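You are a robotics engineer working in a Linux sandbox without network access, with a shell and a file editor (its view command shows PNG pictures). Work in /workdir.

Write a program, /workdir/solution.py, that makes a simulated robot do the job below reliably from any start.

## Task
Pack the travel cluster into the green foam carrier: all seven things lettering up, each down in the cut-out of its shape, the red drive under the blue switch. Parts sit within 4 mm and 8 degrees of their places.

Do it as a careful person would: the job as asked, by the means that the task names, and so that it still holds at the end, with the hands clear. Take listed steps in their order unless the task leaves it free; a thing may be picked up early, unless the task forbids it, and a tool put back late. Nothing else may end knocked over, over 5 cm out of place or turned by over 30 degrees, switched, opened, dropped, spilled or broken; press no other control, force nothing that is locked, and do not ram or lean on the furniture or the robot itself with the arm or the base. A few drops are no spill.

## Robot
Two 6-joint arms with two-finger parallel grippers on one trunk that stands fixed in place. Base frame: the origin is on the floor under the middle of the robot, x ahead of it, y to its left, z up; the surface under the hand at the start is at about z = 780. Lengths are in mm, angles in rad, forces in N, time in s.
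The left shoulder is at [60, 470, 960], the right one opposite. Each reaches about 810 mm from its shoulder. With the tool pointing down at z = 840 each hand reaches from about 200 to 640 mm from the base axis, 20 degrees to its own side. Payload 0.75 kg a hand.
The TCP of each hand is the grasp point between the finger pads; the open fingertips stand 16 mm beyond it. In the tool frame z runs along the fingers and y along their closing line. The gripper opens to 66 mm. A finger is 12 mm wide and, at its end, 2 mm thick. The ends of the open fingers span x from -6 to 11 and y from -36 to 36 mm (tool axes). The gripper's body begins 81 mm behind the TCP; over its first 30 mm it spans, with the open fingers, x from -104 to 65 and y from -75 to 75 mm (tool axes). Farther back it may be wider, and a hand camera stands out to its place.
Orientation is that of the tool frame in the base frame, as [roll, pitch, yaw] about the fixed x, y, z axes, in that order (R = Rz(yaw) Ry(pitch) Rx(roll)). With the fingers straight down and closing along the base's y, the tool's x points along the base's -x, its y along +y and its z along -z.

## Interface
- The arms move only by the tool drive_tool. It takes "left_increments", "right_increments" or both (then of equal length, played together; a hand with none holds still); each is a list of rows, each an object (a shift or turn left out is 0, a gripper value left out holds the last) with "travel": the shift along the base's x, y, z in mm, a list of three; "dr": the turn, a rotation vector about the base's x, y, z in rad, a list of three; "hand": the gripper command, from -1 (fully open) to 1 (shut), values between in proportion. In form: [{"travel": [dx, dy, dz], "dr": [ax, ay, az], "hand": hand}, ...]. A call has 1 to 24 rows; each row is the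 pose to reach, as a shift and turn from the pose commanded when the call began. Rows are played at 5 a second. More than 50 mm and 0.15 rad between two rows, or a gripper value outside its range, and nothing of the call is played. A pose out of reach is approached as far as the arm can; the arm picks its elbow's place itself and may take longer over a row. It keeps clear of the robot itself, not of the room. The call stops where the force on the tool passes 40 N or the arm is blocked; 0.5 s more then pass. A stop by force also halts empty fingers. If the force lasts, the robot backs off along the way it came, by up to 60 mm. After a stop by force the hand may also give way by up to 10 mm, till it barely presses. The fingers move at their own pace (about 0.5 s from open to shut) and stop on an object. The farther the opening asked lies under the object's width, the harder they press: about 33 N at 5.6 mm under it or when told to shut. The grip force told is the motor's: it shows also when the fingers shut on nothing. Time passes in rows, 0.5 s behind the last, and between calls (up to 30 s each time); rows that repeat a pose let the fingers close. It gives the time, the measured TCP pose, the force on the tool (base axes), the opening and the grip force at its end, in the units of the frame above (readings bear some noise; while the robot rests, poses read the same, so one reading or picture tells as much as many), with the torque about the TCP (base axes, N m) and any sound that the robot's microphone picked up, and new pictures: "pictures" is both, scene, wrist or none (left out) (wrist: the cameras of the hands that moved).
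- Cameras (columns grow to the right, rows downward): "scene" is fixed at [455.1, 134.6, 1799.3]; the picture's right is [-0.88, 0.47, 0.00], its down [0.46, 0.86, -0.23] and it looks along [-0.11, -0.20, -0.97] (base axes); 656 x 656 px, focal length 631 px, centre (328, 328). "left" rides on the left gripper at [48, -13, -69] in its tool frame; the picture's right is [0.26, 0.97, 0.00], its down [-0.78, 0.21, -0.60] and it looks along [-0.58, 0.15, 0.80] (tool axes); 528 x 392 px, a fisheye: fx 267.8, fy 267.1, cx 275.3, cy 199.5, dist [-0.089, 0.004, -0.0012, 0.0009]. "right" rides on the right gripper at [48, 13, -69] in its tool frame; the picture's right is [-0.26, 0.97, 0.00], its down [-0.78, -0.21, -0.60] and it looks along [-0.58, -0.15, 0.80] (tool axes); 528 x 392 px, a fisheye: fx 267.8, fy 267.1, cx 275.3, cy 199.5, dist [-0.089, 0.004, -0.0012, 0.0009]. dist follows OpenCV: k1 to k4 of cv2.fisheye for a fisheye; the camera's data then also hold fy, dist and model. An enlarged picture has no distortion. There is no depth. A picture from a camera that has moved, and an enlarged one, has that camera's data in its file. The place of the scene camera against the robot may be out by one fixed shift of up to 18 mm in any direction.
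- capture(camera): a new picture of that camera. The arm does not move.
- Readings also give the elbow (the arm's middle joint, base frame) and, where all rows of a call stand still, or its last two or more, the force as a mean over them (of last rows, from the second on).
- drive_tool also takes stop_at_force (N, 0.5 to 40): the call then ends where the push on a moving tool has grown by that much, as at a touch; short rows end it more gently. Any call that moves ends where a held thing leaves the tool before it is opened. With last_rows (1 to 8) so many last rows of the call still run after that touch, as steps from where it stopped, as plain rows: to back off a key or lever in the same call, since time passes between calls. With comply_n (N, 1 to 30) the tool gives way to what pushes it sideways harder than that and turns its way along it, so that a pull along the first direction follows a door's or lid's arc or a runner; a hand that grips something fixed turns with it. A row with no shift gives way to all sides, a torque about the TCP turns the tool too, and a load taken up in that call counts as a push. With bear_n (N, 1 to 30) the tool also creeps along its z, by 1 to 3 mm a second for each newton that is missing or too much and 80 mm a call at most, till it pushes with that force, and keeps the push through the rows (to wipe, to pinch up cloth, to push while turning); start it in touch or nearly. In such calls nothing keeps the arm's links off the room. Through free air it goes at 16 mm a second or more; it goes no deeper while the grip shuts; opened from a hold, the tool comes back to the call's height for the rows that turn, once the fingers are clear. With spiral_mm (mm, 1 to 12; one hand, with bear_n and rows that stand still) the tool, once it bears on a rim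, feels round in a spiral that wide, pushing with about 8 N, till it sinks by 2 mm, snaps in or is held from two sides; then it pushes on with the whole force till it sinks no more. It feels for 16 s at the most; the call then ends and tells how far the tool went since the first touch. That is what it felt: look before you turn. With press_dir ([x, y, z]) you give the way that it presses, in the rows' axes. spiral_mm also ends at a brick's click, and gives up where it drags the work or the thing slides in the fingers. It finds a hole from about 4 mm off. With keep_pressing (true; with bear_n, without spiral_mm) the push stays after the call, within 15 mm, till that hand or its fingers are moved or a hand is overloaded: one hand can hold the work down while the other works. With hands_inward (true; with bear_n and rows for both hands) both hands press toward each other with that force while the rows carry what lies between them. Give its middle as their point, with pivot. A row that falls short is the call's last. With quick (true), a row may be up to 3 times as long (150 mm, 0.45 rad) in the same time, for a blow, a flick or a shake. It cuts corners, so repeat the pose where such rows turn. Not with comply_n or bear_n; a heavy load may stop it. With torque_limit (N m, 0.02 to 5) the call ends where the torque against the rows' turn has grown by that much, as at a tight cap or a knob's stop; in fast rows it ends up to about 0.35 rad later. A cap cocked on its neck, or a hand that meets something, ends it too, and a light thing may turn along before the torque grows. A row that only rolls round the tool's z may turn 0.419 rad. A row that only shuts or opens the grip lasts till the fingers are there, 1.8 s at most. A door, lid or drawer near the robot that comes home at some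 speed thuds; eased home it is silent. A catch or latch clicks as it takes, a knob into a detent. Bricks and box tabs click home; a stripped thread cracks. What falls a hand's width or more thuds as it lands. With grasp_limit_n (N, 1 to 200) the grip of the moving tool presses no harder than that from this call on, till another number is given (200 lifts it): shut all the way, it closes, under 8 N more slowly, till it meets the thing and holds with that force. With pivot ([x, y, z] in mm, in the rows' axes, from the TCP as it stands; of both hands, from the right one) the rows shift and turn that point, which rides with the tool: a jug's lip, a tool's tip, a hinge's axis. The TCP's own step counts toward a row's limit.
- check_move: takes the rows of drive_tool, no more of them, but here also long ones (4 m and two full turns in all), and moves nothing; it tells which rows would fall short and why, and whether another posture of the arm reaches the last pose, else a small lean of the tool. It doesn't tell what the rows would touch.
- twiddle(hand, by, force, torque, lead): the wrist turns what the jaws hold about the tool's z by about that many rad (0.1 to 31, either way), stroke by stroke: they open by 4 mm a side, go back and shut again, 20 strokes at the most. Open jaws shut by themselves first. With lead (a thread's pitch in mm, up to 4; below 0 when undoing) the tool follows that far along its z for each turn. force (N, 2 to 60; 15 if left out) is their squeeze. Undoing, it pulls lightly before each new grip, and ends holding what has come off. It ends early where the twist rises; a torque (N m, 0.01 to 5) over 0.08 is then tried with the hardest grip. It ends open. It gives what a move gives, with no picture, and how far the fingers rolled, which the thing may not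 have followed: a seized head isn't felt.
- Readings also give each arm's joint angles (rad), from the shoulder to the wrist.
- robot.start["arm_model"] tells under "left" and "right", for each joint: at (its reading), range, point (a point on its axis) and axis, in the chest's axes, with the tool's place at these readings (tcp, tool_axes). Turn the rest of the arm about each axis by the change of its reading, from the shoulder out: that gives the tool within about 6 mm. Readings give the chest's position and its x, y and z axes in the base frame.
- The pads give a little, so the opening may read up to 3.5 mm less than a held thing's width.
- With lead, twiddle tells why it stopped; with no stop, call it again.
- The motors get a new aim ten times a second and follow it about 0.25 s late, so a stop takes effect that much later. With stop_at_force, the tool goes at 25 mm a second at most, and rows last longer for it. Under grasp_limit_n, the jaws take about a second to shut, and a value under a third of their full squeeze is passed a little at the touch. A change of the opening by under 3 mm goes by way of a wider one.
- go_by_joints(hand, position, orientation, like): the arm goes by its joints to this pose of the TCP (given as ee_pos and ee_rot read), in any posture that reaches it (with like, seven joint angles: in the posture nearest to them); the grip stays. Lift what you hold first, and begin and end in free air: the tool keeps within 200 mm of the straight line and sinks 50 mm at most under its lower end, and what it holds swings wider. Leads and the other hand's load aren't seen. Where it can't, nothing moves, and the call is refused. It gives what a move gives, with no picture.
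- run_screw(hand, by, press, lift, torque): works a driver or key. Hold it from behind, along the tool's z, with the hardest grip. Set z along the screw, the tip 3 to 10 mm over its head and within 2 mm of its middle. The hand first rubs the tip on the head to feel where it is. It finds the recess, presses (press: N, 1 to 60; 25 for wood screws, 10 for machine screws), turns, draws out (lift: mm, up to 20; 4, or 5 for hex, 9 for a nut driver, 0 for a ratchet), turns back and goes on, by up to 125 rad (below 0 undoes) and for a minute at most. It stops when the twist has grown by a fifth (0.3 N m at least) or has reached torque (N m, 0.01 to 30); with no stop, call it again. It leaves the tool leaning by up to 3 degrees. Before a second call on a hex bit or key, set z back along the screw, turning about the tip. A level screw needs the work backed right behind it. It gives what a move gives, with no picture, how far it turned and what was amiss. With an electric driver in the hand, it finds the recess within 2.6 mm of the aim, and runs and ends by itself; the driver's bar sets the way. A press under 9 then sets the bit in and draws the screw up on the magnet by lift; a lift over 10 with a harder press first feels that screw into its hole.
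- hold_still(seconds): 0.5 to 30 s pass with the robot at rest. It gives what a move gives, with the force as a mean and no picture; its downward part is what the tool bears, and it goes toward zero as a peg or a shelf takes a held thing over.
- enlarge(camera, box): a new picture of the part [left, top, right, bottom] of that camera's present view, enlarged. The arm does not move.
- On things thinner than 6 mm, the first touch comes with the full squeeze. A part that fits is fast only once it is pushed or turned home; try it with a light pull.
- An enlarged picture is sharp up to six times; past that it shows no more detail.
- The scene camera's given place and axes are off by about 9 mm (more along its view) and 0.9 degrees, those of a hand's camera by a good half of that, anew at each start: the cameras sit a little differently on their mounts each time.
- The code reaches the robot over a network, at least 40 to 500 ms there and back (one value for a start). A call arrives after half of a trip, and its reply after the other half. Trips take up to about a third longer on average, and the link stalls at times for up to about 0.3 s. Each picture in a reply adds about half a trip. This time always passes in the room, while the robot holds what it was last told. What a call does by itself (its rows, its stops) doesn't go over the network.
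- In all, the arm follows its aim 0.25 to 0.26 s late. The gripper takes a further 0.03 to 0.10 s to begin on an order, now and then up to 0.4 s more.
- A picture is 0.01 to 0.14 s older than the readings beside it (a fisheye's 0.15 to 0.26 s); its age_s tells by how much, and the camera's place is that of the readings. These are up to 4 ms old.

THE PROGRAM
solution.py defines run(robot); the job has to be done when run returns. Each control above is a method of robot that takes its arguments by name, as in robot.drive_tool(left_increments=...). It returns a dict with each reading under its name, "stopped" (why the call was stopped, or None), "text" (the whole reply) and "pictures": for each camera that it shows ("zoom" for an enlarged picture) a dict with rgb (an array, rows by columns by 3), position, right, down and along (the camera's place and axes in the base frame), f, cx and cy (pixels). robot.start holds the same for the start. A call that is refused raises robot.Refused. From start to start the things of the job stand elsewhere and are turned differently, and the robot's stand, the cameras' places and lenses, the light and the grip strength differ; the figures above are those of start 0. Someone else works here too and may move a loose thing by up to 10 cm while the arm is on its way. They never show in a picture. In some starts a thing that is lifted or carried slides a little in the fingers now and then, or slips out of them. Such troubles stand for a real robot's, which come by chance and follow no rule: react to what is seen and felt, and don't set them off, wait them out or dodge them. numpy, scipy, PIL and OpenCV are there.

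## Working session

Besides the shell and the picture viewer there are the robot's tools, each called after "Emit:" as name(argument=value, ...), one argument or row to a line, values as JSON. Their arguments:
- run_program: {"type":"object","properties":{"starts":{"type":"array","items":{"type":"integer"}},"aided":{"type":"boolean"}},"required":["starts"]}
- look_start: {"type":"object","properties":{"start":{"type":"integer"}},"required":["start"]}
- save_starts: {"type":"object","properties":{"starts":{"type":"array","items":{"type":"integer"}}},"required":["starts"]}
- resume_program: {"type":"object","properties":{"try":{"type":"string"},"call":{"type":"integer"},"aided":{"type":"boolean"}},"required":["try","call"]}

Start 0 reads:
time_s: 0.0
left_ee_pos: [375.1, 183.3, 1005.3]
left_ee_rot: [3.131, -0.01, 3.138]
left_wrist_force: [0.2, 0.0, -0.2]
left_torque: [-0.05, 0.01, 0.02]
left_grip_width: 66.1
left_grip_force: 0.0
left_joint angles: [0.738, 0.244, 0.0, 1.431, 0.0, 1.482, 0.735]
left_elbow: [156.7, 382.1, 1237.0]
right_ee_pos: [334.4, -110.0, 1004.7]
right_ee_rot: [-3.131, -0.011, -3.136]
right_wrist_force: [0.5, 0.7, 0.5]
right_torque: [-0.05, -0.01, 0.0]
right_grip_width: 66.1
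right_grip_force: 0.1
right_joint angles: [0.918, 0.34, 0.0, 1.293, 0.002, 1.525, 0.913]
right_elbow: [154.9, -346.0, 1223.0]
chest position: [-0.0, -0.0, 960.0]
chest axes: [[1.0, 0.0, 0.0], [0.0, 1.0, 0.0], [0.0, 0.0, 1.0]]
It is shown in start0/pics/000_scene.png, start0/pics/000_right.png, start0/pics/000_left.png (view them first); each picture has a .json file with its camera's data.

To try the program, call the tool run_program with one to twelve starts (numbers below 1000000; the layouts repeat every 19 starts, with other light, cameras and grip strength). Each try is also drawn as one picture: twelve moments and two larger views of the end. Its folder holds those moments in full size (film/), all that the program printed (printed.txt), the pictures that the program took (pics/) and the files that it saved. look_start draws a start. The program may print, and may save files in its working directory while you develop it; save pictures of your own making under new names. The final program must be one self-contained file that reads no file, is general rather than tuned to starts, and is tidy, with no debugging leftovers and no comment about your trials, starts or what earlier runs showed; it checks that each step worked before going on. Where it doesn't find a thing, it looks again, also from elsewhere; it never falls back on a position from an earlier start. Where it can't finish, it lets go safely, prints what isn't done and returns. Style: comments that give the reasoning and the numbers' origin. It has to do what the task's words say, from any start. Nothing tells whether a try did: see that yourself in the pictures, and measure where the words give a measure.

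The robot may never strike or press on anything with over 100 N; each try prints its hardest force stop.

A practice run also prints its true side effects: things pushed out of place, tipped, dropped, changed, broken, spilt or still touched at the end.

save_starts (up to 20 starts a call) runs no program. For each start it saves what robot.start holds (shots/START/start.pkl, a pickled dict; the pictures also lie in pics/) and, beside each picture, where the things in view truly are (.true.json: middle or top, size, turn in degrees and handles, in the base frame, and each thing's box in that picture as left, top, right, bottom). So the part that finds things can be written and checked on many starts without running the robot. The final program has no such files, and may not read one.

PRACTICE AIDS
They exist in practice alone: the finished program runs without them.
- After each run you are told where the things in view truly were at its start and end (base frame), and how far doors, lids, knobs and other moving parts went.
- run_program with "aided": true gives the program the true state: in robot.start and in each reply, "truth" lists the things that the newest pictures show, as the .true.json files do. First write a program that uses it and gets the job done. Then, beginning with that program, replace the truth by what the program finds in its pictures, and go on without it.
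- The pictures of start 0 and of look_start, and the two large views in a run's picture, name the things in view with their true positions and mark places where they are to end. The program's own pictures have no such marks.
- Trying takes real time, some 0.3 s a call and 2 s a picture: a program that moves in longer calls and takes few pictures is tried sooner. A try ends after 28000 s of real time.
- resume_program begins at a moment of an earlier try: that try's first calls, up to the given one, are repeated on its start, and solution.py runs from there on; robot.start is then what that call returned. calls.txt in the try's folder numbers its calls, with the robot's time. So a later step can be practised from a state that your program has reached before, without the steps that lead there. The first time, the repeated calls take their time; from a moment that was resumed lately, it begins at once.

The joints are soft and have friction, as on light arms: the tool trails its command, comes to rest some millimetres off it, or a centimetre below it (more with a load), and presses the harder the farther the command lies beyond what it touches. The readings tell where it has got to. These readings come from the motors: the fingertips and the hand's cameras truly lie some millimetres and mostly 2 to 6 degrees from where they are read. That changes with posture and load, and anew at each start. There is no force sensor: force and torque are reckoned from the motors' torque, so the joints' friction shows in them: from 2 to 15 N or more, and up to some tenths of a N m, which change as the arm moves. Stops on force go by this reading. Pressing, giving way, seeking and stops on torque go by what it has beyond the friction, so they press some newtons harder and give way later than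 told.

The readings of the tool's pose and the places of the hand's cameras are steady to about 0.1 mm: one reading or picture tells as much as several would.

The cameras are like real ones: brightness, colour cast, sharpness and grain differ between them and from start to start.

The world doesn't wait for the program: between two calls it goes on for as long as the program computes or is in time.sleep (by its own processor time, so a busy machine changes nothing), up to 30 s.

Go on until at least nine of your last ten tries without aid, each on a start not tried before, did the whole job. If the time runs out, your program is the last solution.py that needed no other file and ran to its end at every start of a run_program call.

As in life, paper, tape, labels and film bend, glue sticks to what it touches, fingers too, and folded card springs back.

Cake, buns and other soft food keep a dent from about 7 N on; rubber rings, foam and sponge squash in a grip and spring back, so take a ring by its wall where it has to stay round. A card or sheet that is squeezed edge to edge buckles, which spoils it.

```bash
cd /workdir; ls -laR . | head -50; cat start0/pics/*.json; nproc; free -g; python3 -c "import cv2, scipy, numpy; print(cv2.__version__, scipy.__version__, numpy.__version__)"
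```

```text
.:
total 16
drwxr-xr-x  4 agent agent 4096 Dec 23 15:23 .
drwxr-xr-x 22 root  root  4096 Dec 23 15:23 ..
drwxr-xr-x  2 agent agent 4096 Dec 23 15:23 pics
drwxr-xr-x  3 agent agent 4096 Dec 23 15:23 start0

./pics:
total 8
drwxr-xr-x 2 agent agent 4096 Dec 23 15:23 .
drwxr-xr-x 4 agent agent 4096 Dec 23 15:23 ..

./start0:
total 12
drwxr-xr-x 3 agent agent 4096 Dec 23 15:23 .
drwxr-xr-x 4 agent agent 4096 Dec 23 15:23 ..
drwxr-xr-x 2 agent agent 4096 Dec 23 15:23 pics

./start0/pics:
total 1460
drwxr-xr-x 2 agent agent   4096 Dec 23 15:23 .
drwxr-xr-x 3 agent agent   4096 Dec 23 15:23 ..
-rw-r--r-- 1 agent agent    271 Jan  1  1970 000_left.json
-rw-r--r-- 1 agent agent 331946 Jan  1  1970 000_left.png
-rw-r--r-- 1 agent agent    271 Jan  1  1970 000_right.json
-rw-r--r-- 1 agent agent 340065 Jan  1  1970 000_right.png
-rw-r--r-- 1 agent agent    195 Jan  1  1970 000_scene.json
-rw-r--r-- 1 agent agent 791440 Jan  1  1970 000_scene.png
{"position": [328.7, 170.6, 1075.0], "right": [-0.2521, 0.9676, 0.0145], "down": [0.7823, 0.1949, 0.5915], "along": [0.5695, 0.1605, -0.8062], "f": 267.8, "cx": 275.3, "cy": 199.5, "fy": 267.1, "dist": [-0.089, 0.004, -0.0012, 0.0009], "model": "fisheye", "age_s": 0.154}{"position": [287.1, -96.8, 1074.2], "right": [0.2516, 0.9677, -0.0116], "down": [0.7822, -0.1963, 0.5913], "along": [0.57, -0.1579, -0.8064], "f": 267.8, "cx": 275.3, "cy": 199.5, "fy": 267.1, "dist": [-0.089, 0.004, -0.0012, 0.0009], "model": "fisheye", "age_s": 0.213}{"position": [455.1, 134.6, 1799.3], "right": [-0.8836, 0.4683, 0.0], "down": [0.456, 0.8604, -0.2276], "along": [-0.1066, -0.2011, -0.9738], "f": 631.3, "cx": 328.0, "cy": 328.0, "age_s": 0.098}2
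               total        used        free      shared  buff/cache   available
Mem:               3           0           3           0           0           3
Swap:              0           0           0
4.12.0 1.16.1 2.3.5
```

View /workdir/start0/pics/000_scene.png

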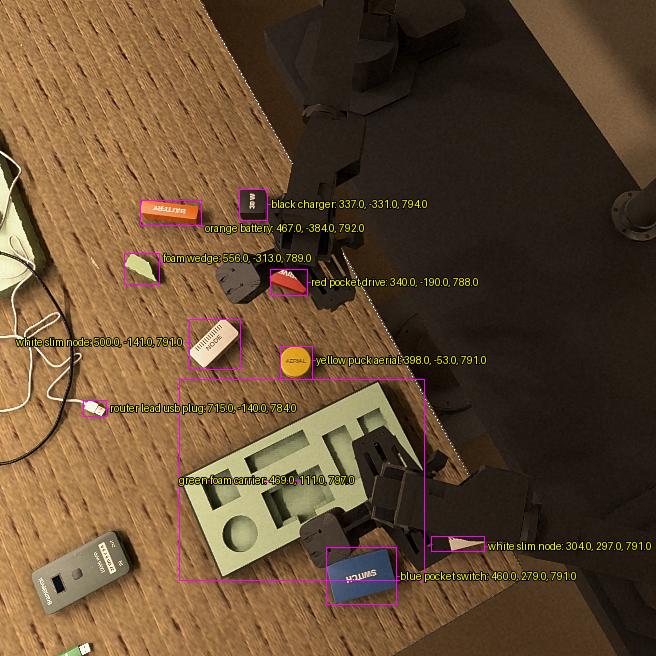

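View /workdir/start0/pics/000_right.png

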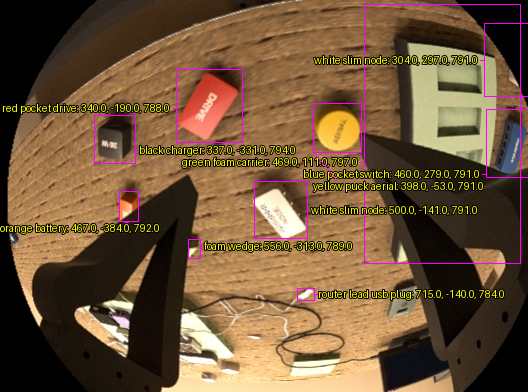

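View /workdir/start0/pics/000_left.png

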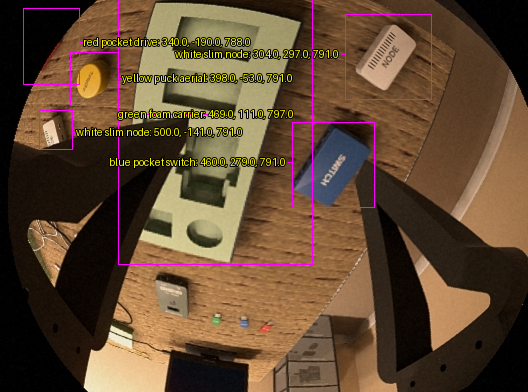

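Emit:
save_starts(
  starts=[0,1,2,3,4,5,6,7,8,9,10,11,12,13,14,15,16,17,18],
)

```text
shots/0: start.pkl, pics/000_scene.true.json, pics/000_right.true.json, pics/000_left.true.json
shots/1: start.pkl, pics/000_scene.true.json, pics/000_right.true.json, pics/000_left.true.json
shots/2: start.pkl, pics/000_scene.true.json, pics/000_right.true.json, pics/000_left.true.json
shots/3: start.pkl, pics/000_scene.true.json, pics/000_right.true.json, pics/000_left.true.json
shots/4: start.pkl, pics/000_scene.true.json, pics/000_right.true.json, pics/000_left.true.json
shots/5: start.pkl, pics/000_scene.true.json, pics/000_right.true.json, pics/000_left.true.json
shots/6: start.pkl, pics/000_scene.true.json, pics/000_right.true.json, pics/000_left.true.json
shots/7: start.pkl, pics/000_scene.true.json, pics/000_right.true.json, pics/000_left.true.json
shots/8: start.pkl, pics/000_scene.true.json, pics/000_right.true.json, pics/000_left.true.json
shots/9: start.pkl, pics/000_scene.true.json, pics/000_right.true.json, pics/000_left.true.json
shots/10: start.pkl, pics/000_scene.true.json, pics/000_right.true.json, pics/000_left.true.json
shots/11: start.pkl, pics/000_scene.true.json, pics/000_right.true.json, pics/000_left.true.json
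shots/12: start.pkl, pics/000_scene.true.json, pics/000_right.true.json, pics/000_left.true.json
shots/13: start.pkl, pics/000_scene.true.json, pics/000_right.true.json, pics/000_left.true.json
shots/14: start.pkl, pics/000_scene.true.json, pics/000_right.true.json, pics/000_left.true.json
shots/15: start.pkl, pics/000_scene.true.json, pics/000_right.true.json, pics/000_left.true.json
shots/16: start.pkl, pics/000_scene.true.json, pics/000_right.true.json, pics/000_left.true.json
shots/17: start.pkl, pics/000_scene.true.json, pics/000_right.true.json, pics/000_left.true.json
shots/18: start.pkl, pics/000_scene.true.json, pics/000_right.true.json, pics/000_left.true.json
```

Emit:
look_start(
  start=1,
)

```text
time_s: 0.0
left_ee_pos: [315.1, 160.3, 1083.1]
left_ee_rot: [3.131, -0.011, 3.14]
left_wrist_force: [0.9, 0.1, 0.2]
left_torque: [0.06, -0.03, 0.0]
left_grip_width: 66.0
left_grip_force: 0.1
left_joint angles: [0.881, 0.159, 0.0, 1.292, 0.002, 1.707, 0.878]
left_elbow: [128.0, 387.9, 1246.9]
right_ee_pos: [320.2, -149.0, 1044.8]
right_ee_rot: [-3.128, -0.009, -3.138]
right_wrist_force: [0.0, -0.1, -0.1]
right_torque: [0.08, 0.01, 0.0]
right_grip_width: 66.0
right_grip_force: 0.0
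right_joint angles: [0.89, 0.194, 0.0, 1.37, 0.0, 1.593, 0.887]
right_elbow: [132.9, -380.0, 1243.0]
chest position: [0.1, -0.0, 960.0]
chest axes: [[1.0, -0.0002, 0.0], [0.0002, 1.0, 0.0], [0.0, 0.0, 1.0]]
pictures: runs/002_start1/pics/000_scene.png, runs/002_start1/pics/000_right.png, runs/002_start1/pics/000_left.png
```

```bash
cd /workdir; ls -R shots/0; cat shots/0/pics/000_scene.true.json; echo; cat shots/0/pics/000_left.true.json; echo; python3 -c "
import pickle
s=pickle.load(open('shots/0/start.pkl','rb'))
for k,v in s.items():
    if k=='pictures':
        for c,p in v.items(): print(c,{a:(b if a!='rgb' else b.shape) for a,b in p.items()})
    else: print(k,repr(v))
"
```

```text
shots/0:
pics
start.pkl

shots/0/pics:
000_left.json
000_left.png
000_left.true.json
000_right.json
000_right.png
000_right.true.json
000_scene.json
000_scene.png
000_scene.true.json
{"time_s": 0.0, "things": [{"name": "green foam carrier", "centre": [469.0, 111.0, 797.0], "size": [342.0, 162.0, 34.0], "yaw": -2.0, "tilt": 0, "foot_top_z": [780.0, 814.0], "box": [179, 379, 424, 580]}, {"name": "red pocket drive", "centre": [340.0, -190.0, 788.0], "size": [72.0, 44.0, 16.0], "yaw": -48.0, "tilt": 0, "foot_top_z": [780.0, 796.0], "box": [270, 269, 307, 295]}, {"name": "blue pocket switch", "centre": [460.0, 279.0, 791.0], "size": [94.0, 56.0, 23.0], "yaw": -14.0, "tilt": 0, "foot_top_z": [780.0, 803.0], "box": [326, 547, 396, 604]}, {"name": "white slim node", "centre": [304.0, 297.0, 791.0], "size": [80.0, 38.0, 22.0], "yaw": 165.0, "tilt": 0, "foot_top_z": [780.0, 802.0], "box": [431, 536, 484, 551]}, {"name": "white slim node", "centre": [500.0, -141.0, 791.0], "size": [80.0, 38.0, 22.0], "yaw": -161.0, "tilt": 0, "foot_top_z": [780.0, 802.0], "box": [189, 319, 240, 369]}, {"name":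 "orange battery", "centre": [467.0, -384.0, 792.0], "size": [97.0, 24.0, 24.0], "yaw": -35.0, "tilt": 0, "foot_top_z": [780.0, 804.0], "box": [140, 200, 201, 225]}, {"name": "black charger", "centre": [337.0, -331.0, 794.0], "size": [44.0, 44.0, 28.0], "yaw": -118.0, "tilt": 0, "foot_top_z": [780.0, 808.0], "box": [239, 189, 267, 220]}, {"name": "yellow puck aerial", "centre": [398.0, -53.0, 791.0], "size": [50.0, 50.0, 23.0], "yaw": 153.0, "tilt": 0, "foot_top_z": [780.0, 803.0], "box": [280, 346, 312, 379]}, {"name": "foam wedge", "centre": [556.0, -313.0, 789.0], "size": [66.0, 37.0, 18.0], "yaw": -90.0, "tilt": 0, "foot_top_z": [780.0, 798.0], "box": [124, 253, 159, 284]}, {"name": "router lead usb plug", "centre": [715.0, -140.0, 784.0], "size": [16.0, 8.0, 36.0], "yaw": 37.0, "tilt": 90, "foot_top_z": [780.0, 788.0], "box": [83, 400, 106, 416]}]}
{"time_s": 0.0, "things": [{"name": "green foam carrier", "centre": [469.0, 111.0, 797.0], "size": [342.0, 162.0, 34.0], "yaw": -2.0, "tilt": 0, "foot_top_z": [780.0, 814.0], "box": [118, -16, 312, 264]}, {"name": "red pocket drive", "centre": [340.0, -190.0, 788.0], "size": [72.0, 44.0, 16.0], "yaw": -48.0, "tilt": 0, "foot_top_z": [780.0, 796.0], "box": [23, 8, 79, 84]}, {"name": "blue pocket switch", "centre": [460.0, 279.0, 791.0], "size": [94.0, 56.0, 23.0], "yaw": -14.0, "tilt": 0, "foot_top_z": [780.0, 803.0], "box": [292, 122, 374, 207]}, {"name": "white slim node", "centre": [304.0, 297.0, 791.0], "size": [80.0, 38.0, 22.0], "yaw": 165.0, "tilt": 0, "foot_top_z": [780.0, 802.0], "box": [345, 14, 431, 99]}, {"name": "white slim node", "centre": [500.0, -141.0, 791.0], "size": [80.0, 38.0, 22.0], "yaw": -161.0, "tilt": 0, "foot_top_z": [780.0, 802.0], "box": [39, 110, 72, 149]}, {"name": "orange battery", "centre":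 [467.0, -384.0, 792.0], "size": [97.0, 24.0, 24.0], "yaw": -35.0, "tilt": 0, "foot_top_z": [780.0, 804.0]}, {"name": "black charger", "centre": [337.0, -331.0, 794.0], "size": [44.0, 44.0, 28.0], "yaw": -118.0, "tilt": 0, "foot_top_z": [780.0, 808.0]}, {"name": "yellow puck aerial", "centre": [398.0, -53.0, 791.0], "size": [50.0, 50.0, 23.0], "yaw": 153.0, "tilt": 0, "foot_top_z": [780.0, 803.0], "box": [70, 52, 118, 105]}, {"name": "foam wedge", "centre": [556.0, -313.0, 789.0], "size": [66.0, 37.0, 18.0], "yaw": -90.0, "tilt": 0, "foot_top_z": [780.0, 798.0]}, {"name": "router lead usb plug", "centre": [715.0, -140.0, 784.0], "size": [16.0, 8.0, 36.0], "yaw": 37.0, "tilt": 90, "foot_top_z": [780.0, 788.0]}]}
stopped None
text 'time_s: 0.0\nleft_ee_pos: [375.1, 183.3, 1005.3]\nleft_ee_rot: [3.131, -0.01, 3.138]\nleft_wrist_force: [0.2, 0.0, -0.2]\nleft_torque: [-0.05, 0.01, 0.02]\nleft_grip_width: 66.1\nleft_grip_force: 0.0\nleft_joint angles: [0.738, 0.244, 0.0, 1.431, 0.0, 1.482, 0.735]\nleft_elbow: [156.7, 382.1, 1237.0]\nright_ee_pos: [334.4, -110.0, 1004.7]\nright_ee_rot: [-3.131, -0.011, -3.136]\nright_wrist_force: [0.5, 0.7, 0.5]\nright_torque: [-0.05, -0.01, 0.0]\nright_grip_width: 66.1\nright_grip_force: 0.1\nright_joint angles: [0.918, 0.34, 0.0, 1.293, 0.002, 1.525, 0.913]\nright_elbow: [154.9, -346.0, 1223.0]\nchest position: [-0.0, -0.0, 960.0]\nchest axes: [[1.0, 0.0, 0.0], [0.0, 1.0, 0.0], [0.0, 0.0, 1.0]]'
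time_s 0.0
left_ee_pos [375.1, 183.3, 1005.3]
left_ee_rot [3.131, -0.01, 3.138]
left_wrist_force [0.2, 0.0, -0.2]
left_torque [-0.05, 0.01, 0.02]
left_grip_width 66.1
left_grip_force 0.0
left_joint angles [0.738, 0.244, 0.0, 1.431, 0.0, 1.482, 0.735]
left_elbow [156.7, 382.1, 1237.0]
right_ee_pos [334.4, -110.0, 1004.7]
right_ee_rot [-3.131, -0.011, -3.136]
right_wrist_force [0.5, 0.7, 0.5]
right_torque [-0.05, -0.01, 0.0]
right_grip_width 66.1
right_grip_force 0.1
right_joint angles [0.918, 0.34, 0.0, 1.293, 0.002, 1.525, 0.913]
right_elbow [154.9, -346.0, 1223.0]
chest position [-0.0, -0.0, 960.0]
chest axes [[1.0, 0.0, 0.0], [0.0, 1.0, 0.0], [0.0, 0.0, 1.0]]
scene {'position': array([ 455.1,  134.6, 1799.3]), 'right': array([-0.8836,  0.4683,  0.    ]), 'down': array([ 0.456 ,  0.8604, -0.2276]), 'along': array([-0.1066, -0.2011, -0.9738]), 'f': 631.3, 'cx': 328.0, 'cy': 328.0, 'age_s': 0.098, 'rgb': (656, 656, 3)}
right {'position': array([ 287.1,  -96.8, 1074.2]), 'right': array([ 0.2516,  0.9677, -0.0116]), 'down': array([ 0.7822, -0.1963,  0.5913]), 'along': array([ 0.57  , -0.1579, -0.8064]), 'f': 267.8, 'cx': 275.3, 'cy': 199.5, 'fy': 267.1, 'dist': array([-0.089 ,  0.004 , -0.0012,  0.0009]), 'model': 'fisheye', 'age_s': 0.213, 'rgb': (392, 528, 3)}
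left {'position': array([ 328.7,  170.6, 1075. ]), 'right': array([-0.2521,  0.9676,  0.0145]), 'down': array([0.7823, 0.1949, 0.5915]), 'along': array([ 0.5695,  0.1605, -0.8062]), 'f': 267.8, 'cx': 275.3, 'cy': 199.5, 'fy': 267.1, 'dist': array([-0.089 ,  0.004 , -0.0012,  0.0009]), 'model': 'fisheye', 'age_s': 0.154, 'rgb': (392, 528, 3)}
arm_model {'left': {'at': [0.73845, 0.24522, 0.0, 1.43047, -0.00035, 1.48161, 0.73426], 'range': [[-3.05433, 3.05433], [-1.81514, 1.22173], [0.0, 0.0], [0.03491, 3.10669], [-3.05433, 3.05433], [-1.8326, 2.19911], [-3.05433, 3.05433]], 'point': [[60.0, 470.0, -48.0], [60.0, 470.0, 0.0], [60.0, 470.0, 0.0], [156.6, 382.1, 276.6], [303.6, 248.2, 255.6], [377.2, 181.2, 245.2], [376.0, 182.4, 140.4]], 'axis': [[0.0, 0.0, -1.0], [0.6732, 0.7395, 0.0], [0.0, 0.0, 0.0], [0.6732, 0.7395, 0.0], [-0.7354, 0.6695, 0.1046], [0.6732, 0.7394, 0.0003], [0.0114, -0.0108, 0.9999]], 'slides': [False, False, False, False, False, False, False], 'tcp': [375.0, 183.4, 45.5], 'tool_axes': [[-0.9999, 0.0035, 0.0106], [0.0036, 0.9999, 0.0108], [-0.0106, 0.0108, -0.9999]]}, 'right': {'at': [0.91874, 0.33999, 0.0, 1.29277, 0.00192, 1.52455, 0.91298], 'range': [[-3.05433, 3.05433], [-1.81514, 1.22173], [0.0, 0.0], [0.03491, 3.10669], [-3.05433, 3.05433], [-1.8326, 2.19911], [-3.05433, 3.05433]], 'point': [[60.0, -470.0, -48.0], [60.0, -470.0, 0.0], [60.0, -470.0, 0.0], [154.8, -345.9, 263.0], [275.9, -187.2, 250.6], [336.5, -107.9, 244.4], [335.3, -109.1, 139.7]], 'axis': [[0.0, 0.0, 1.0], [-0.7948, 0.6069, 0.0], [0.0, 0.0, 0.0], [-0.7948, 0.6069, 0.0], [0.6057, 0.7933, -0.0619], [-0.7947, 0.607, 0.0019], [-0.0111, -0.0113, -0.9999]], 'slides': [False, False, False, False, False, False, False], 'tcp': [334.4, -110.1, 44.7], 'tool_axes': [[-0.9999, -0.0048, 0.0104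], [-0.0049, 0.9999, -0.0113], [-0.0103, -0.0113, -0.9999]]}}
```

View /workdir/runs/002_start1/pics/000_scene.png

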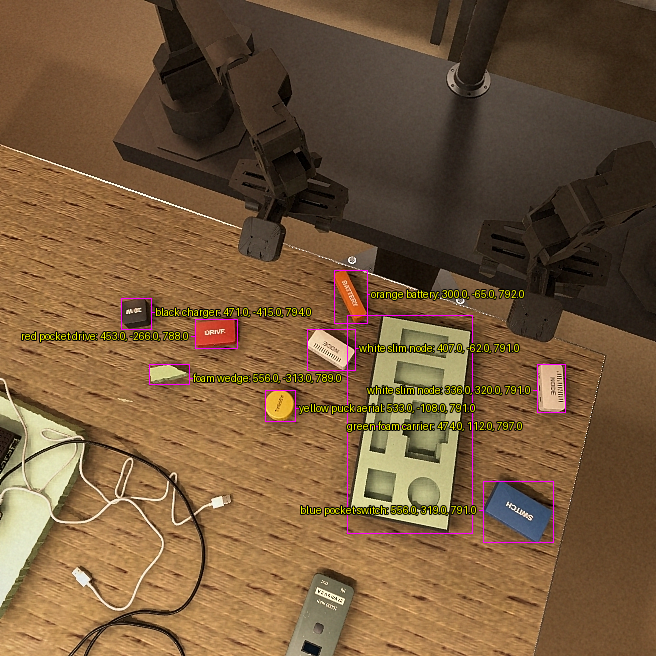

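```bash
cd /workdir; cat > /tmp/a.py <<'E'
import json,pickle,numpy as np,cv2
ims=[]
for s in range(19):
    d=json.load(open(f'shots/{s}/pics/000_scene.true.json'))
    st=pickle.load(open(f'shots/{s}/start.pkl','rb'))
    p=st['pictures']['scene']
    print('---',s,p['position'],p['along'],p['f'],p['rgb'].shape,st['left_ee_pos'],st['right_ee_pos'],st['chest position'])
    for t in d['things']:
        print('   ',t['name'],t['centre'],t['size'],t['yaw'],t['tilt'],t['foot_top_z'], [k for k in t if k not in('name','centre','size','yaw','tilt','foot_top_z','box')] or '')
    ims.append(p['rgb'])
ims.append(ims[0]*0)
for k in range(0,20,6):
    g=ims[k:k+6]; g+= [ims[-1]]*(6-len(g))
    cv2.imwrite(f'/tmp/sheet{k//6}.png',np.vstack([np.hstack(g[:3]),np.hstack(g[3:])])[:,:,::-1])
E
python3 /tmp/a.py
```

```text
--- 0 [ 455.1  134.6 1799.3] [-0.1066 -0.2011 -0.9738] 631.3 (656, 656, 3) [375.1, 183.3, 1005.3] [334.4, -110.0, 1004.7] [-0.0, -0.0, 960.0]
    green foam carrier [469.0, 111.0, 797.0] [342.0, 162.0, 34.0] -2.0 0 [780.0, 814.0] 
    red pocket drive [340.0, -190.0, 788.0] [72.0, 44.0, 16.0] -48.0 0 [780.0, 796.0] 
    blue pocket switch [460.0, 279.0, 791.0] [94.0, 56.0, 23.0] -14.0 0 [780.0, 803.0] 
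    white slim node [304.0, 297.0, 791.0] [80.0, 38.0, 22.0] 165.0 0 [780.0, 802.0] 
    white slim node [500.0, -141.0, 791.0] [80.0, 38.0, 22.0] -161.0 0 [780.0, 802.0] 
    orange battery [467.0, -384.0, 792.0] [97.0, 24.0, 24.0] -35.0 0 [780.0, 804.0] 
    black charger [337.0, -331.0, 794.0] [44.0, 44.0, 28.0] -118.0 0 [780.0, 808.0] 
    yellow puck aerial [398.0, -53.0, 791.0] [50.0, 50.0, 23.0] 153.0 0 [780.0, 803.0] 
    foam wedge [556.0, -313.0, 789.0] [66.0, 37.0, 18.0] -90.0 0 [780.0, 798.0] 
    router lead usb plug [715.0, -140.0, 784.0] [16.0, 8.0, 36.0] 37.0 90 [780.0, 788.0] 
--- 1 [ 676.8   58.  1795.6] [-0.305  -0.1137 -0.9455] 580.9 (656, 656, 3) [315.1, 160.3, 1083.1] [320.2, -149.0, 1044.8] [0.1, -0.0, 960.0]
    green foam carrier [474.0, 112.0, 797.0] [342.0, 162.0, 34.0] 10.0 0 [780.0, 814.0] 
    red pocket drive [453.0, -266.0, 788.0] [72.0, 44.0, 16.0] 117.0 0 [780.0, 796.0] 
    blue pocket switch [556.0, 319.0, 791.0] [94.0, 56.0, 23.0] -101.0 0 [780.0, 803.0] 
    white slim node [336.0, 320.0, 791.0] [80.0, 38.0, 22.0] 17.0 0 [780.0, 802.0] 
    white slim node [407.0, -62.0, 791.0] [80.0, 38.0, 22.0] -102.0 0 [780.0, 802.0] 
    orange battery [300.0, -65.0, 792.0] [97.0, 24.0, 24.0] 45.0 0 [780.0, 804.0] 
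    black charger [471.0, -415.0, 794.0] [44.0, 44.0, 28.0] -59.0 0 [780.0, 808.0] 
    yellow puck aerial [533.0, -108.0, 791.0] [50.0, 50.0, 23.0] 3.0 0 [780.0, 803.0] 
    foam wedge [556.0, -313.0, 789.0] [66.0, 37.0, 18.0] -90.0 0 [780.0, 798.0] 
--- 2 [ 241.4 -292.  1753.9] [ 0.1412  0.3597 -0.9223] 651.7 (656, 656, 3) [313.3, 164.0, 1082.0] [278.7, -72.2, 1055.6] [0.0, 0.0, 960.0]
    green foam carrier [457.0, 110.0, 797.0] [342.0, 162.0, 34.0] 1.0 0 [780.0, 814.0] 
    red pocket drive [354.0, -248.0, 788.0] [72.0, 44.0, 16.0] -90.0 0 [780.0, 796.0] 
    blue pocket switch [481.0, 328.0, 791.0] [94.0, 56.0, 23.0] 15.0 0 [780.0, 803.0] 
    white slim node [336.0, 308.0, 791.0] [80.0, 38.0, 22.0] -56.0 0 [780.0, 802.0] 
    white slim node [320.0, -131.0, 791.0] [80.0, 38.0, 22.0] 159.0 0 [780.0, 802.0] 
    orange battery [432.0, -341.0, 792.0] [97.0, 24.0, 24.0] -20.0 0 [780.0, 804.0] 
    black charger [457.0, -49.0, 794.0] [44.0, 44.0, 28.0] 25.0 0 [780.0, 808.0] 
    yellow puck aerial [579.0, -130.0, 791.0] [50.0, 50.0, 23.0] -20.0 0 [780.0, 803.0] 
    foam wedge [556.0, -313.0, 789.0] [66.0, 37.0, 18.0] -90.0 0 [780.0, 798.0] 
--- 3 [ 452.7  -45.6 1816.3] [-0.0824 -0.0131 -0.9965] 587.0 (656, 656, 3) [281.4, 62.9, 1060.5] [358.0, -213.8, 1021.3] [-0.0, -0.0, 960.2]
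    green foam carrier [415.0, -45.0, 797.0] [342.0, 162.0, 34.0] -90.0 0 [780.0, 814.0] 
    red pocket drive [290.0, -171.0, 788.0] [72.0, 44.0, 16.0] 81.0 0 [780.0, 796.0] 
    blue pocket switch [500.0, 222.0, 791.0] [94.0, 56.0, 23.0] 2.0 0 [780.0, 803.0] 
    white slim node [329.0, 229.0, 791.0] [80.0, 38.0, 22.0] 90.0 0 [780.0, 802.0] 
    white slim node [530.0, -295.0, 791.0] [80.0, 38.0, 22.0] -1.0 0 [780.0, 802.0] 
    orange battery [357.0, -500.0, 792.0] [97.0, 24.0, 24.0] -160.0 0 [780.0, 804.0] 
    black charger [582.0, -116.0, 794.0] [44.0, 44.0, 28.0] 119.0 0 [780.0, 808.0] 
    yellow puck aerial [373.0, -371.0, 791.0] [50.0, 50.0, 23.0] 141.0 0 [780.0, 803.0] 
    foam wedge [556.0, -413.0, 789.0] [66.0, 37.0, 18.0] -90.0 0 [780.0, 798.0] 
    router lead usb plug [715.0, -240.0, 784.0] [16.0, 8.0, 36.0] 37.0 90 [780.0, 788.0] 
--- 4 [ 671.7 -263.6 1786.2] [-0.3314  0.2473 -0.9105] 588.3 (656, 656, 3) [311.4, 167.2, 1046.5] [329.7, -124.4, 1005.5] [-0.1, -0.1, 960.1]
    green foam carrier [579.0, 94.0, 797.0] [342.0, 162.0, 34.0] 67.0 0 [780.0, 814.0] 
    red pocket drive [361.0, -218.0, 788.0] [72.0, 44.0, 16.0] -56.0 0 [780.0, 796.0] 
    blue pocket switch [473.0, 386.0, 791.0] [94.0, 56.0, 23.0] -27.0 0 [780.0, 803.0] 
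    white slim node [344.0, 289.0, 791.0] [80.0, 38.0, 22.0] -8.0 0 [780.0, 802.0] 
    white slim node [580.0, -171.0, 791.0] [80.0, 38.0, 22.0] 77.0 0 [780.0, 802.0] 
    orange battery [473.0, -276.0, 792.0] [97.0, 24.0, 24.0] 137.0 0 [780.0, 804.0] 
    black charger [461.0, -383.0, 794.0] [44.0, 44.0, 28.0] 1.0 0 [780.0, 808.0] 
    yellow puck aerial [371.0, 21.0, 791.0] [50.0, 50.0, 23.0] 86.0 0 [780.0, 803.0] 
    foam wedge [606.0, -263.0, 789.0] [66.0, 37.0, 18.0] -90.0 0 [780.0, 798.0] 
    thin foam sliver [670.0, -315.0, 781.0] [27.0, 6.0, 1.0] -90.0 0 [780.0, 781.0] 
--- 5 [ 354.3   58.6 1828.9] [-0.0446 -0.0316 -0.9985] 640.5 (656, 656, 3) [337.1, 104.3, 1035.8] [376.9, -177.3, 1005.1] [0.1, -0.1, 960.2]
    green foam carrier [489.0, 34.0, 797.0] [342.0, 162.0, 34.0] 166.0 0 [780.0, 814.0] 
    red pocket drive [434.0, -290.0, 788.0] [72.0, 44.0, 16.0] -174.0 0 [780.0, 796.0] 
    blue pocket switch [483.0, 348.0, 791.0] [94.0, 56.0, 23.0] -75.0 0 [780.0, 803.0] 
    white slim node [421.0, 228.0, 791.0] [80.0, 38.0, 22.0] -142.0 0 [780.0, 802.0] 
    white slim node [330.0, -172.0, 791.0] [80.0, 38.0, 22.0] -80.0 0 [780.0, 802.0] 
    orange battery [262.0, -135.0, 792.0] [97.0, 24.0, 24.0] 76.0 0 [780.0, 804.0] 
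    black charger [328.0, -260.0, 794.0] [44.0, 44.0, 28.0] -98.0 0 [780.0, 808.0] 
    yellow puck aerial [403.0, -376.0, 791.0] [50.0, 50.0, 23.0] 68.0 0 [780.0, 803.0] 
    foam wedge [556.0, -263.0, 789.0] [66.0, 37.0, 18.0] -90.0 0 [780.0, 798.0] 
    router lead usb plug [715.0, -90.0, 784.0] [16.0, 8.0, 36.0] 37.0 90 [780.0, 788.0] Traceback (most recent call last):
  File "/tmp/a.py", line 9, in <module>
    print('   ',t['name'],t['centre'],t['size'],t['yaw'],t['tilt'],t['foot_top_z'], [k for k in t if k not in('name','centre','size','yaw','tilt','foot_top_z','box')] or '')
                                      ~^^^^^^^^
KeyError: 'size'
```

View /tmp/sheet0.png

```text
The path /tmp/sheet0.png does not exist. Please provide a valid path.
```

```bash
cd /workdir; cat > /tmp/a.py <<'E'
import json,pickle,numpy as np,cv2
ims=[]
for s in range(19):
    d=json.load(open(f'shots/{s}/pics/000_scene.true.json'))
    st=pickle.load(open(f'shots/{s}/start.pkl','rb'))
    p=st['pictures']['scene']
    if s>=5:
      print('---',s,p['position'],p['along'],p['f'])
      out=[]
      for t in d['things']:
        if 'size' not in t: print('   ',t); continue
        out.append(f"{t['name'].split()[-1]} {t['centre'][0]:.0f},{t['centre'][1]:.0f},{t['centre'][2]:.0f} y{t['yaw']:.0f} t{t['tilt']}")
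      print('  ','; '.join(out))
    ims.append(p['rgb'])
ims.append(ims[0]*0)
for k in range(0,20,6):
    g=ims[k:k+6]; g+= [ims[-1]]*(6-len(g))
    cv2.imwrite(f'/tmp/sheet{k//6}.png',np.vstack([np.hstack(g[:3]),np.hstack(g[3:])])[:,:,::-1])
E
python3 /tmp/a.py
```

```text
--- 5 [ 354.3   58.6 1828.9] [-0.0446 -0.0316 -0.9985] 640.5
    {'name': 'router power lead', 'centre': [735.0, -328.0, 796.0], 'corners': [[770.0, -136.0, 782.0], [726.0, -104.0, 784.0], [683.0, -570.0, 806.0], [706.0, -590.0, 813.0]], 'top_z': 814.0, 'box': [0, 391, 121, 503]}
   carrier 489,34,797 y166 t0; drive 434,-290,788 y-174 t0; switch 483,348,791 y-75 t0; node 421,228,791 y-142 t0; node 330,-172,791 y-80 t0; battery 262,-135,792 y76 t0; charger 328,-260,794 y-98 t0; aerial 403,-376,791 y68 t0; wedge 556,-263,789 y-90 t0; plug 715,-90,784 y37 t90
--- 6 [ 646.5  281.5 2143.3] [-0.2442 -0.1686 -0.955 ] 901.2
   carrier 440,234,797 y-179 t0; drive 308,65,788 y-118 t0; switch 443,395,791 y-131 t0; node 294,404,791 y122 t0; node 350,-45,791 y108 t0; battery 466,69,792 y25 t0; charger 447,-223,794 y35 t0; aerial 313,-362,791 y43 t0; wedge 556,-263,789 y-90 t0; plug 715,-90,784 y37 t90
--- 7 [ 577.2   35.2 1813.1] [-0.2421 -0.0487 -0.969 ] 611.0
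   carrier 527,67,797 y-34 t0; drive 389,-188,788 y67 t0; switch 512,312,791 y106 t0; node 377,308,791 y105 t0; node 554,-194,791 y-20 t0; battery 438,-402,792 y-55 t0; charger 348,-362,794 y41 t0; aerial 305,-187,791 y161 t0; wedge 556,-313,789 y-90 t0; plug 715,-140,784 y37 t90
--- 8 [ 530.6  214.3 2099.5] [-0.1091 -0.1829 -0.977 ] 901.2
   carrier 469,60,797 y164 t0; drive 404,-173,788 y-70 t0; switch 457,276,791 y94 t0; node 348,305,791 y-176 t0; node 295,-118,791 y149 t0; battery 351,-373,792 y-172 t0; charger 479,-176,794 y11 t0; aerial 531,-263,791 y80 t0
--- 9 [ 492.1 -270.7 1783.6] [-0.1614  0.1799 -0.9703] 639.6
   carrier 510,17,797 y-2 t0; drive 520,-163,788 y-17 t0; switch 437,181,791 y143 t0; node 314,230,791 y-149 t0; node 413,-173,791 y-50 t0; battery 482,-405,792 y125 t0; charger 308,-190,794 y118 t0; aerial 435,-283,791 y-24 t0; wedge 556,-413,789 y-90 t0
--- 10 [ 799.3  -82.7 2099.7] [-0.3679  0.0969 -0.9248] 787.7
   carrier 376,142,797 y-89 t0; drive 327,-323,788 y-176 t0; switch 464,400,791 y130 t0; node 295,397,791 y-159 t0; node 534,-39,791 y55 t0; battery 449,-174,792 y-160 t0; charger 453,-333,794 y-163 t0; aerial 335,-151,791 y143 t0; wedge 556,-213,789 y-90 t0; plug 715,-40,784 y37 t90
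--- 11 [ 490.3   96.4 1829.7] [-0.0918 -0.2526 -0.9632] 792.5
   carrier 542,-63,797 y7 t0; drive 327,-336,788 y-54 t0; switch 347,127,791 y18 t0; node 540,121,791 y-152 t0; node 511,-459,791 y-114 t0; battery 513,-336,792 y135 t0; charger 359,-234,794 y-131 t0; aerial 359,-448,791 y137 t0; wedge 606,-363,789 y-90 t0; sliver 670,-415,781 y-90 t0
--- 12 [ 452.9   32.6 1803.1] [ 0.0481 -0.0054 -0.9988] 586.1
   carrier 600,121,797 y-179 t0; drive 414,-35,788 y-61 t0; switch 527,273,791 y171 t0; node 436,283,791 y91 t0; node 445,-154,791 y-22 t0; battery 431,-383,792 y68 t0; charger 502,-69,794 y97 t0; aerial 615,-81,791 y40 t0
--- 13 [ 346.6 -254.  1804.7] [-0.0146  0.2474 -0.9688] 580.5
   carrier 415,55,797 y-90 t0; drive 354,-271,788 y109 t0; switch 382,300,791 y34 t0; node 280,279,791 y-73 t0; node 623,62,791 y90 t0; battery 554,-189,792 y65 t0; charger 449,-315,794 y-148 t0; aerial 376,-409,791 y-14 t0; wedge 556,-313,789 y-90 t0; plug 715,-140,784 y37 t90
--- 14 [ 585.1  -57.7 1835.2] [-0.1284 -0.0129 -0.9916] 539.2
   carrier 562,0,797 y123 t0; drive 334,-266,788 y98 t0; switch 570,268,791 y7 t0; node 439,251,791 y-165 t0; node 518,-447,791 y-16 t0; battery 416,-273,792 y72 t0; charger 346,-359,794 y83 t0; aerial 422,-379,791 y159 t0
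--- 15 [ 780.  -343.  2126.4] [-0.3148  0.1496 -0.9373] 901.2
   carrier 443,-27,797 y-85 t0; drive 302,-321,788 y114 t0; switch 336,220,791 y-132 t0; node 284,89,791 y-96 t0; node 480,-509,791 y85 t0; battery 473,-288,792 y70 t0; charger 368,-432,794 y49 t0; aerial 293,-53,791 y161 t0; wedge 556,-413,789 y-90 t0
--- 16 [ 521.6 -204.3 1798.5] [-0.1351  0.1866 -0.9731] 627.5
   carrier 520,30,797 y31 t0; drive 283,-223,788 y-131 t0; switch 525,275,791 y-53 t0; node 267,105,791 y-92 t0; node 339,-379,791 y21 t0; battery 371,-216,792 y74 t0; charger 592,-198,794 y135 t0; aerial 454,-410,791 y-40 t0; wedge 556,-363,789 y-90 t0
--- 17 [ 623.7 -118.3 1809.4] [-0.2013  0.1519 -0.9677] 582.1
   carrier 572,125,797 y3 t0; drive 378,-22,788 y-180 t0; switch 560,397,791 y-106 t0; node 452,397,791 y25 t0; node 621,-96,791 y116 t0; battery 460,-149,792 y-127 t0; charger 555,-315,794 y120 t0; aerial 429,-241,791 y7 t0; wedge 606,-213,789 y-90 t0
--- 18 [ 604.8   21.3 1837.1] [-0.2475 -0.0778 -0.9658] 571.2
   carrier 441,-62,797 y-2 t0; drive 314,-248,788 y-42 t0; switch 444,232,791 y74 t0; node 448,114,791 y-42 t0; node 524,-313,791 y-55 t0; battery 354,-387,792 y-155 t0; charger 601,-310,794 y-86 t0; aerial 460,-520,791 y-94 t0; wedge 556,-413,789 y-90 t0
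```

View /tmp/sheet0.png

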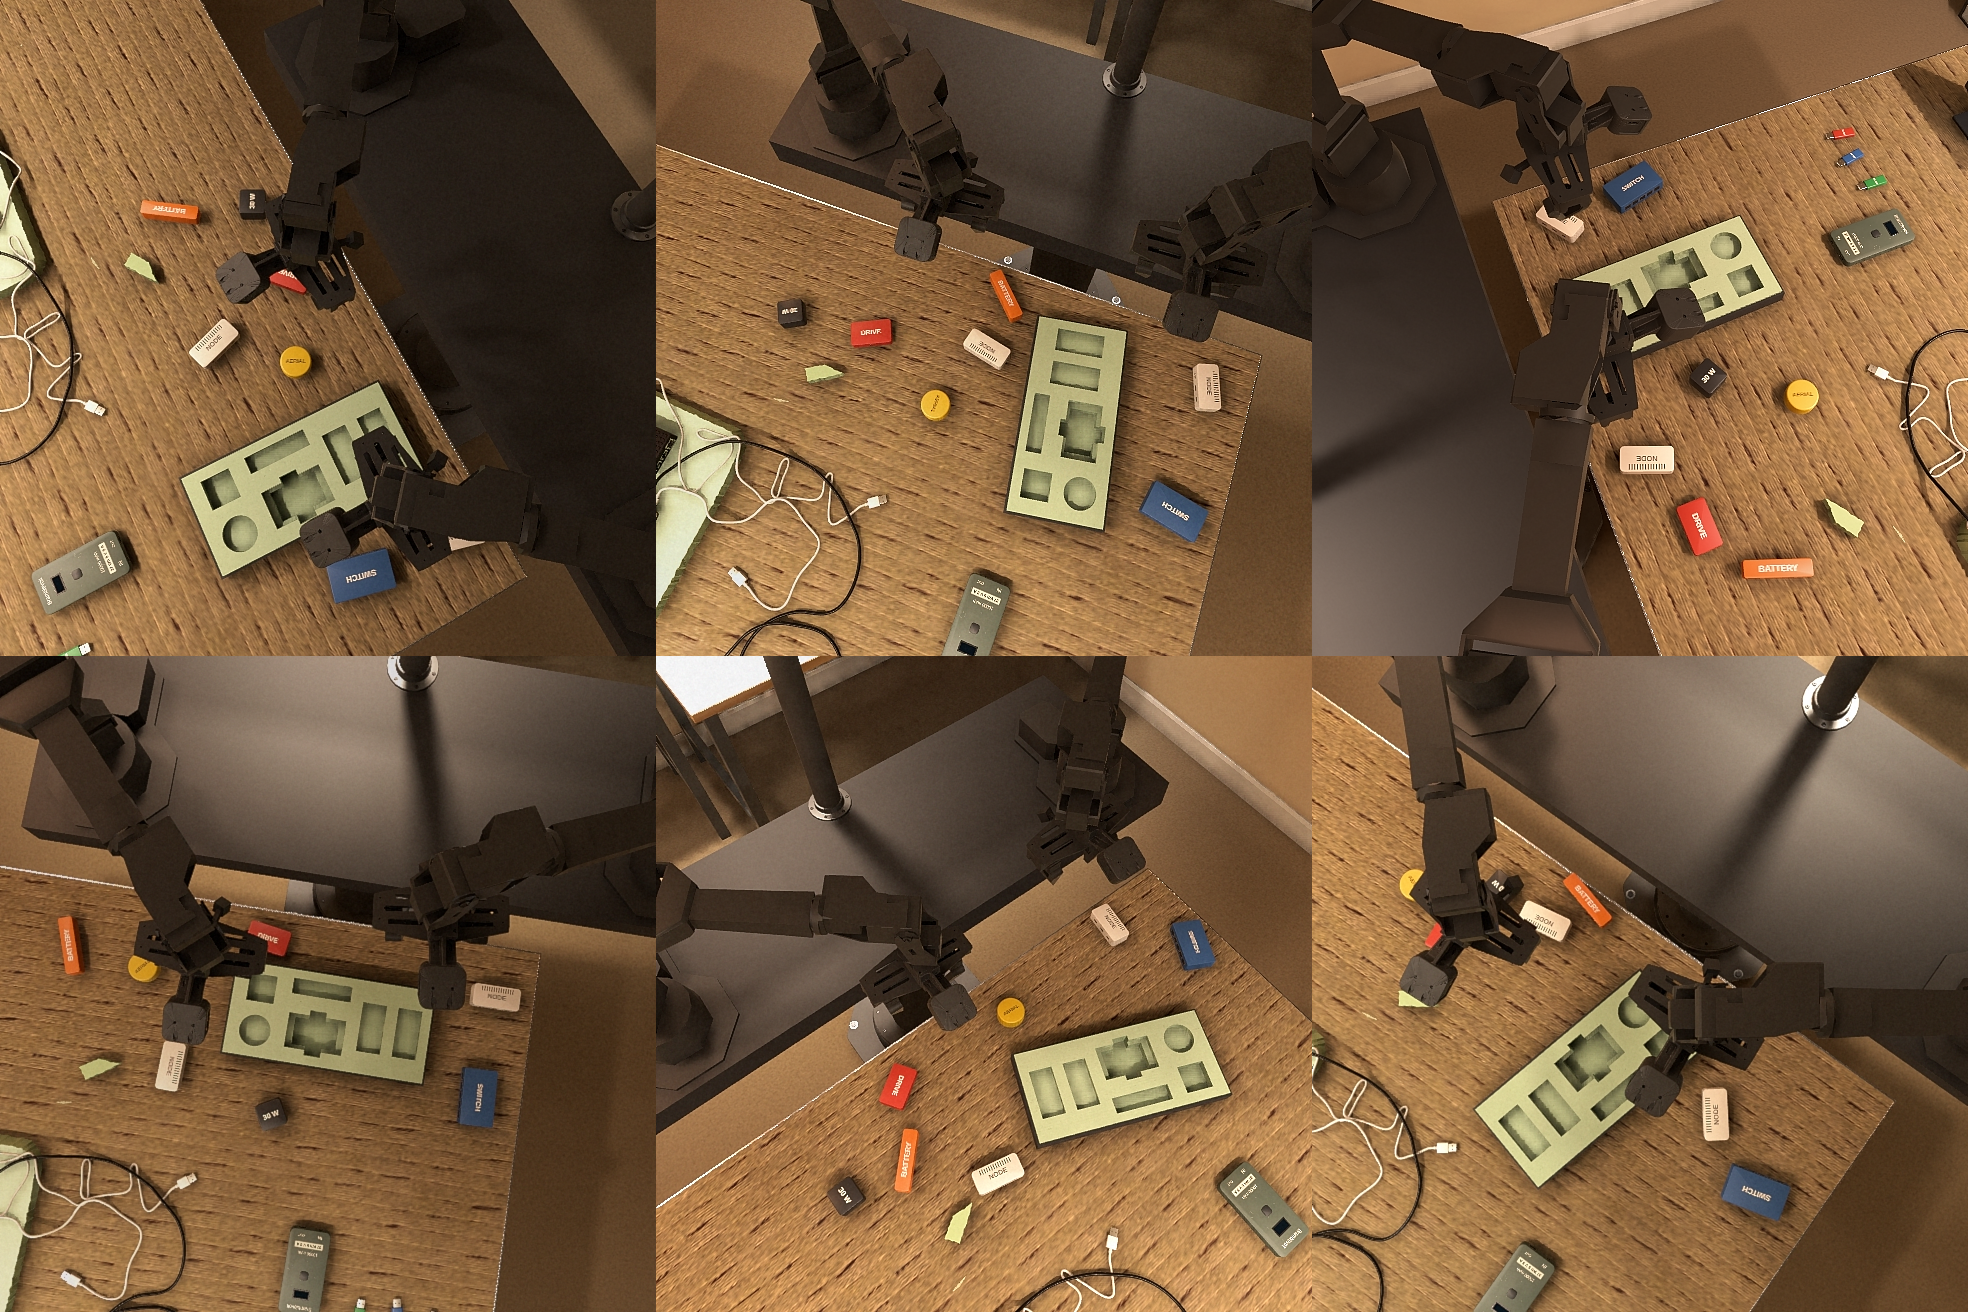

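```bash
cd /workdir; cat > /tmp/a.py <<'E'
import json,pickle,numpy as np,cv2
ims=[]
sizes={}
for s in range(19):
    d=json.load(open(f'shots/{s}/pics/000_scene.true.json'))
    for t in d['things']:
        if 'size' in t: sizes.setdefault(t['name'],set()).add(tuple(t['size'])+tuple(t['foot_top_z']))
    st=pickle.load(open(f'shots/{s}/start.pkl','rb'))
    p=st['pictures']['scene']
    # top view, x up, y left
    xs=np.arange(800,180,-2.0); ys=np.arange(500,-620,-2.0)
    X,Y=np.meshgrid(xs,ys,indexing='ij')
    P=np.stack([X,Y,np.full_like(X,800)],-1)-p['position']
    u=P@p['right']/(P@p['along'])*p['f']+p['cx']; v=P@p['down']/(P@p['along'])*p['f']+p['cy']
    im=cv2.remap(p['rgb'],u.astype('f4'),v.astype('f4'),cv2.INTER_LINEAR)
    cv2.putText(im,str(s),(5,25),0,0.8,(255,255,255),2)
    ims.append(im)
print(sizes)
g=ims[6:]+[ims[0]*0]*2
cv2.imwrite('/tmp/sheet.png',np.vstack([np.hstack(g[i:i+3]) for i in range(0,15,3)])[:,:,::-1])
E
python3 /tmp/a.py
```

```text
{'green foam carrier': {(342.0, 162.0, 34.0, 780.0, 814.0)}, 'red pocket drive': {(72.0, 44.0, 16.0, 780.0, 796.0)}, 'blue pocket switch': {(94.0, 56.0, 23.0, 780.0, 803.0)}, 'white slim node': {(80.0, 38.0, 22.0, 780.0, 802.0)}, 'orange battery': {(97.0, 24.0, 24.0, 780.0, 804.0)}, 'black charger': {(44.0, 44.0, 28.0, 780.0, 808.0)}, 'yellow puck aerial': {(50.0, 50.0, 23.0, 780.0, 803.0)}, 'foam wedge': {(66.0, 37.0, 18.0, 780.0, 798.0)}, 'router lead usb plug': {(16.0, 8.0, 36.0, 780.0, 788.0)}, 'thin foam sliver': {(27.0, 6.0, 1.0, 780.0, 781.0)}}
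```

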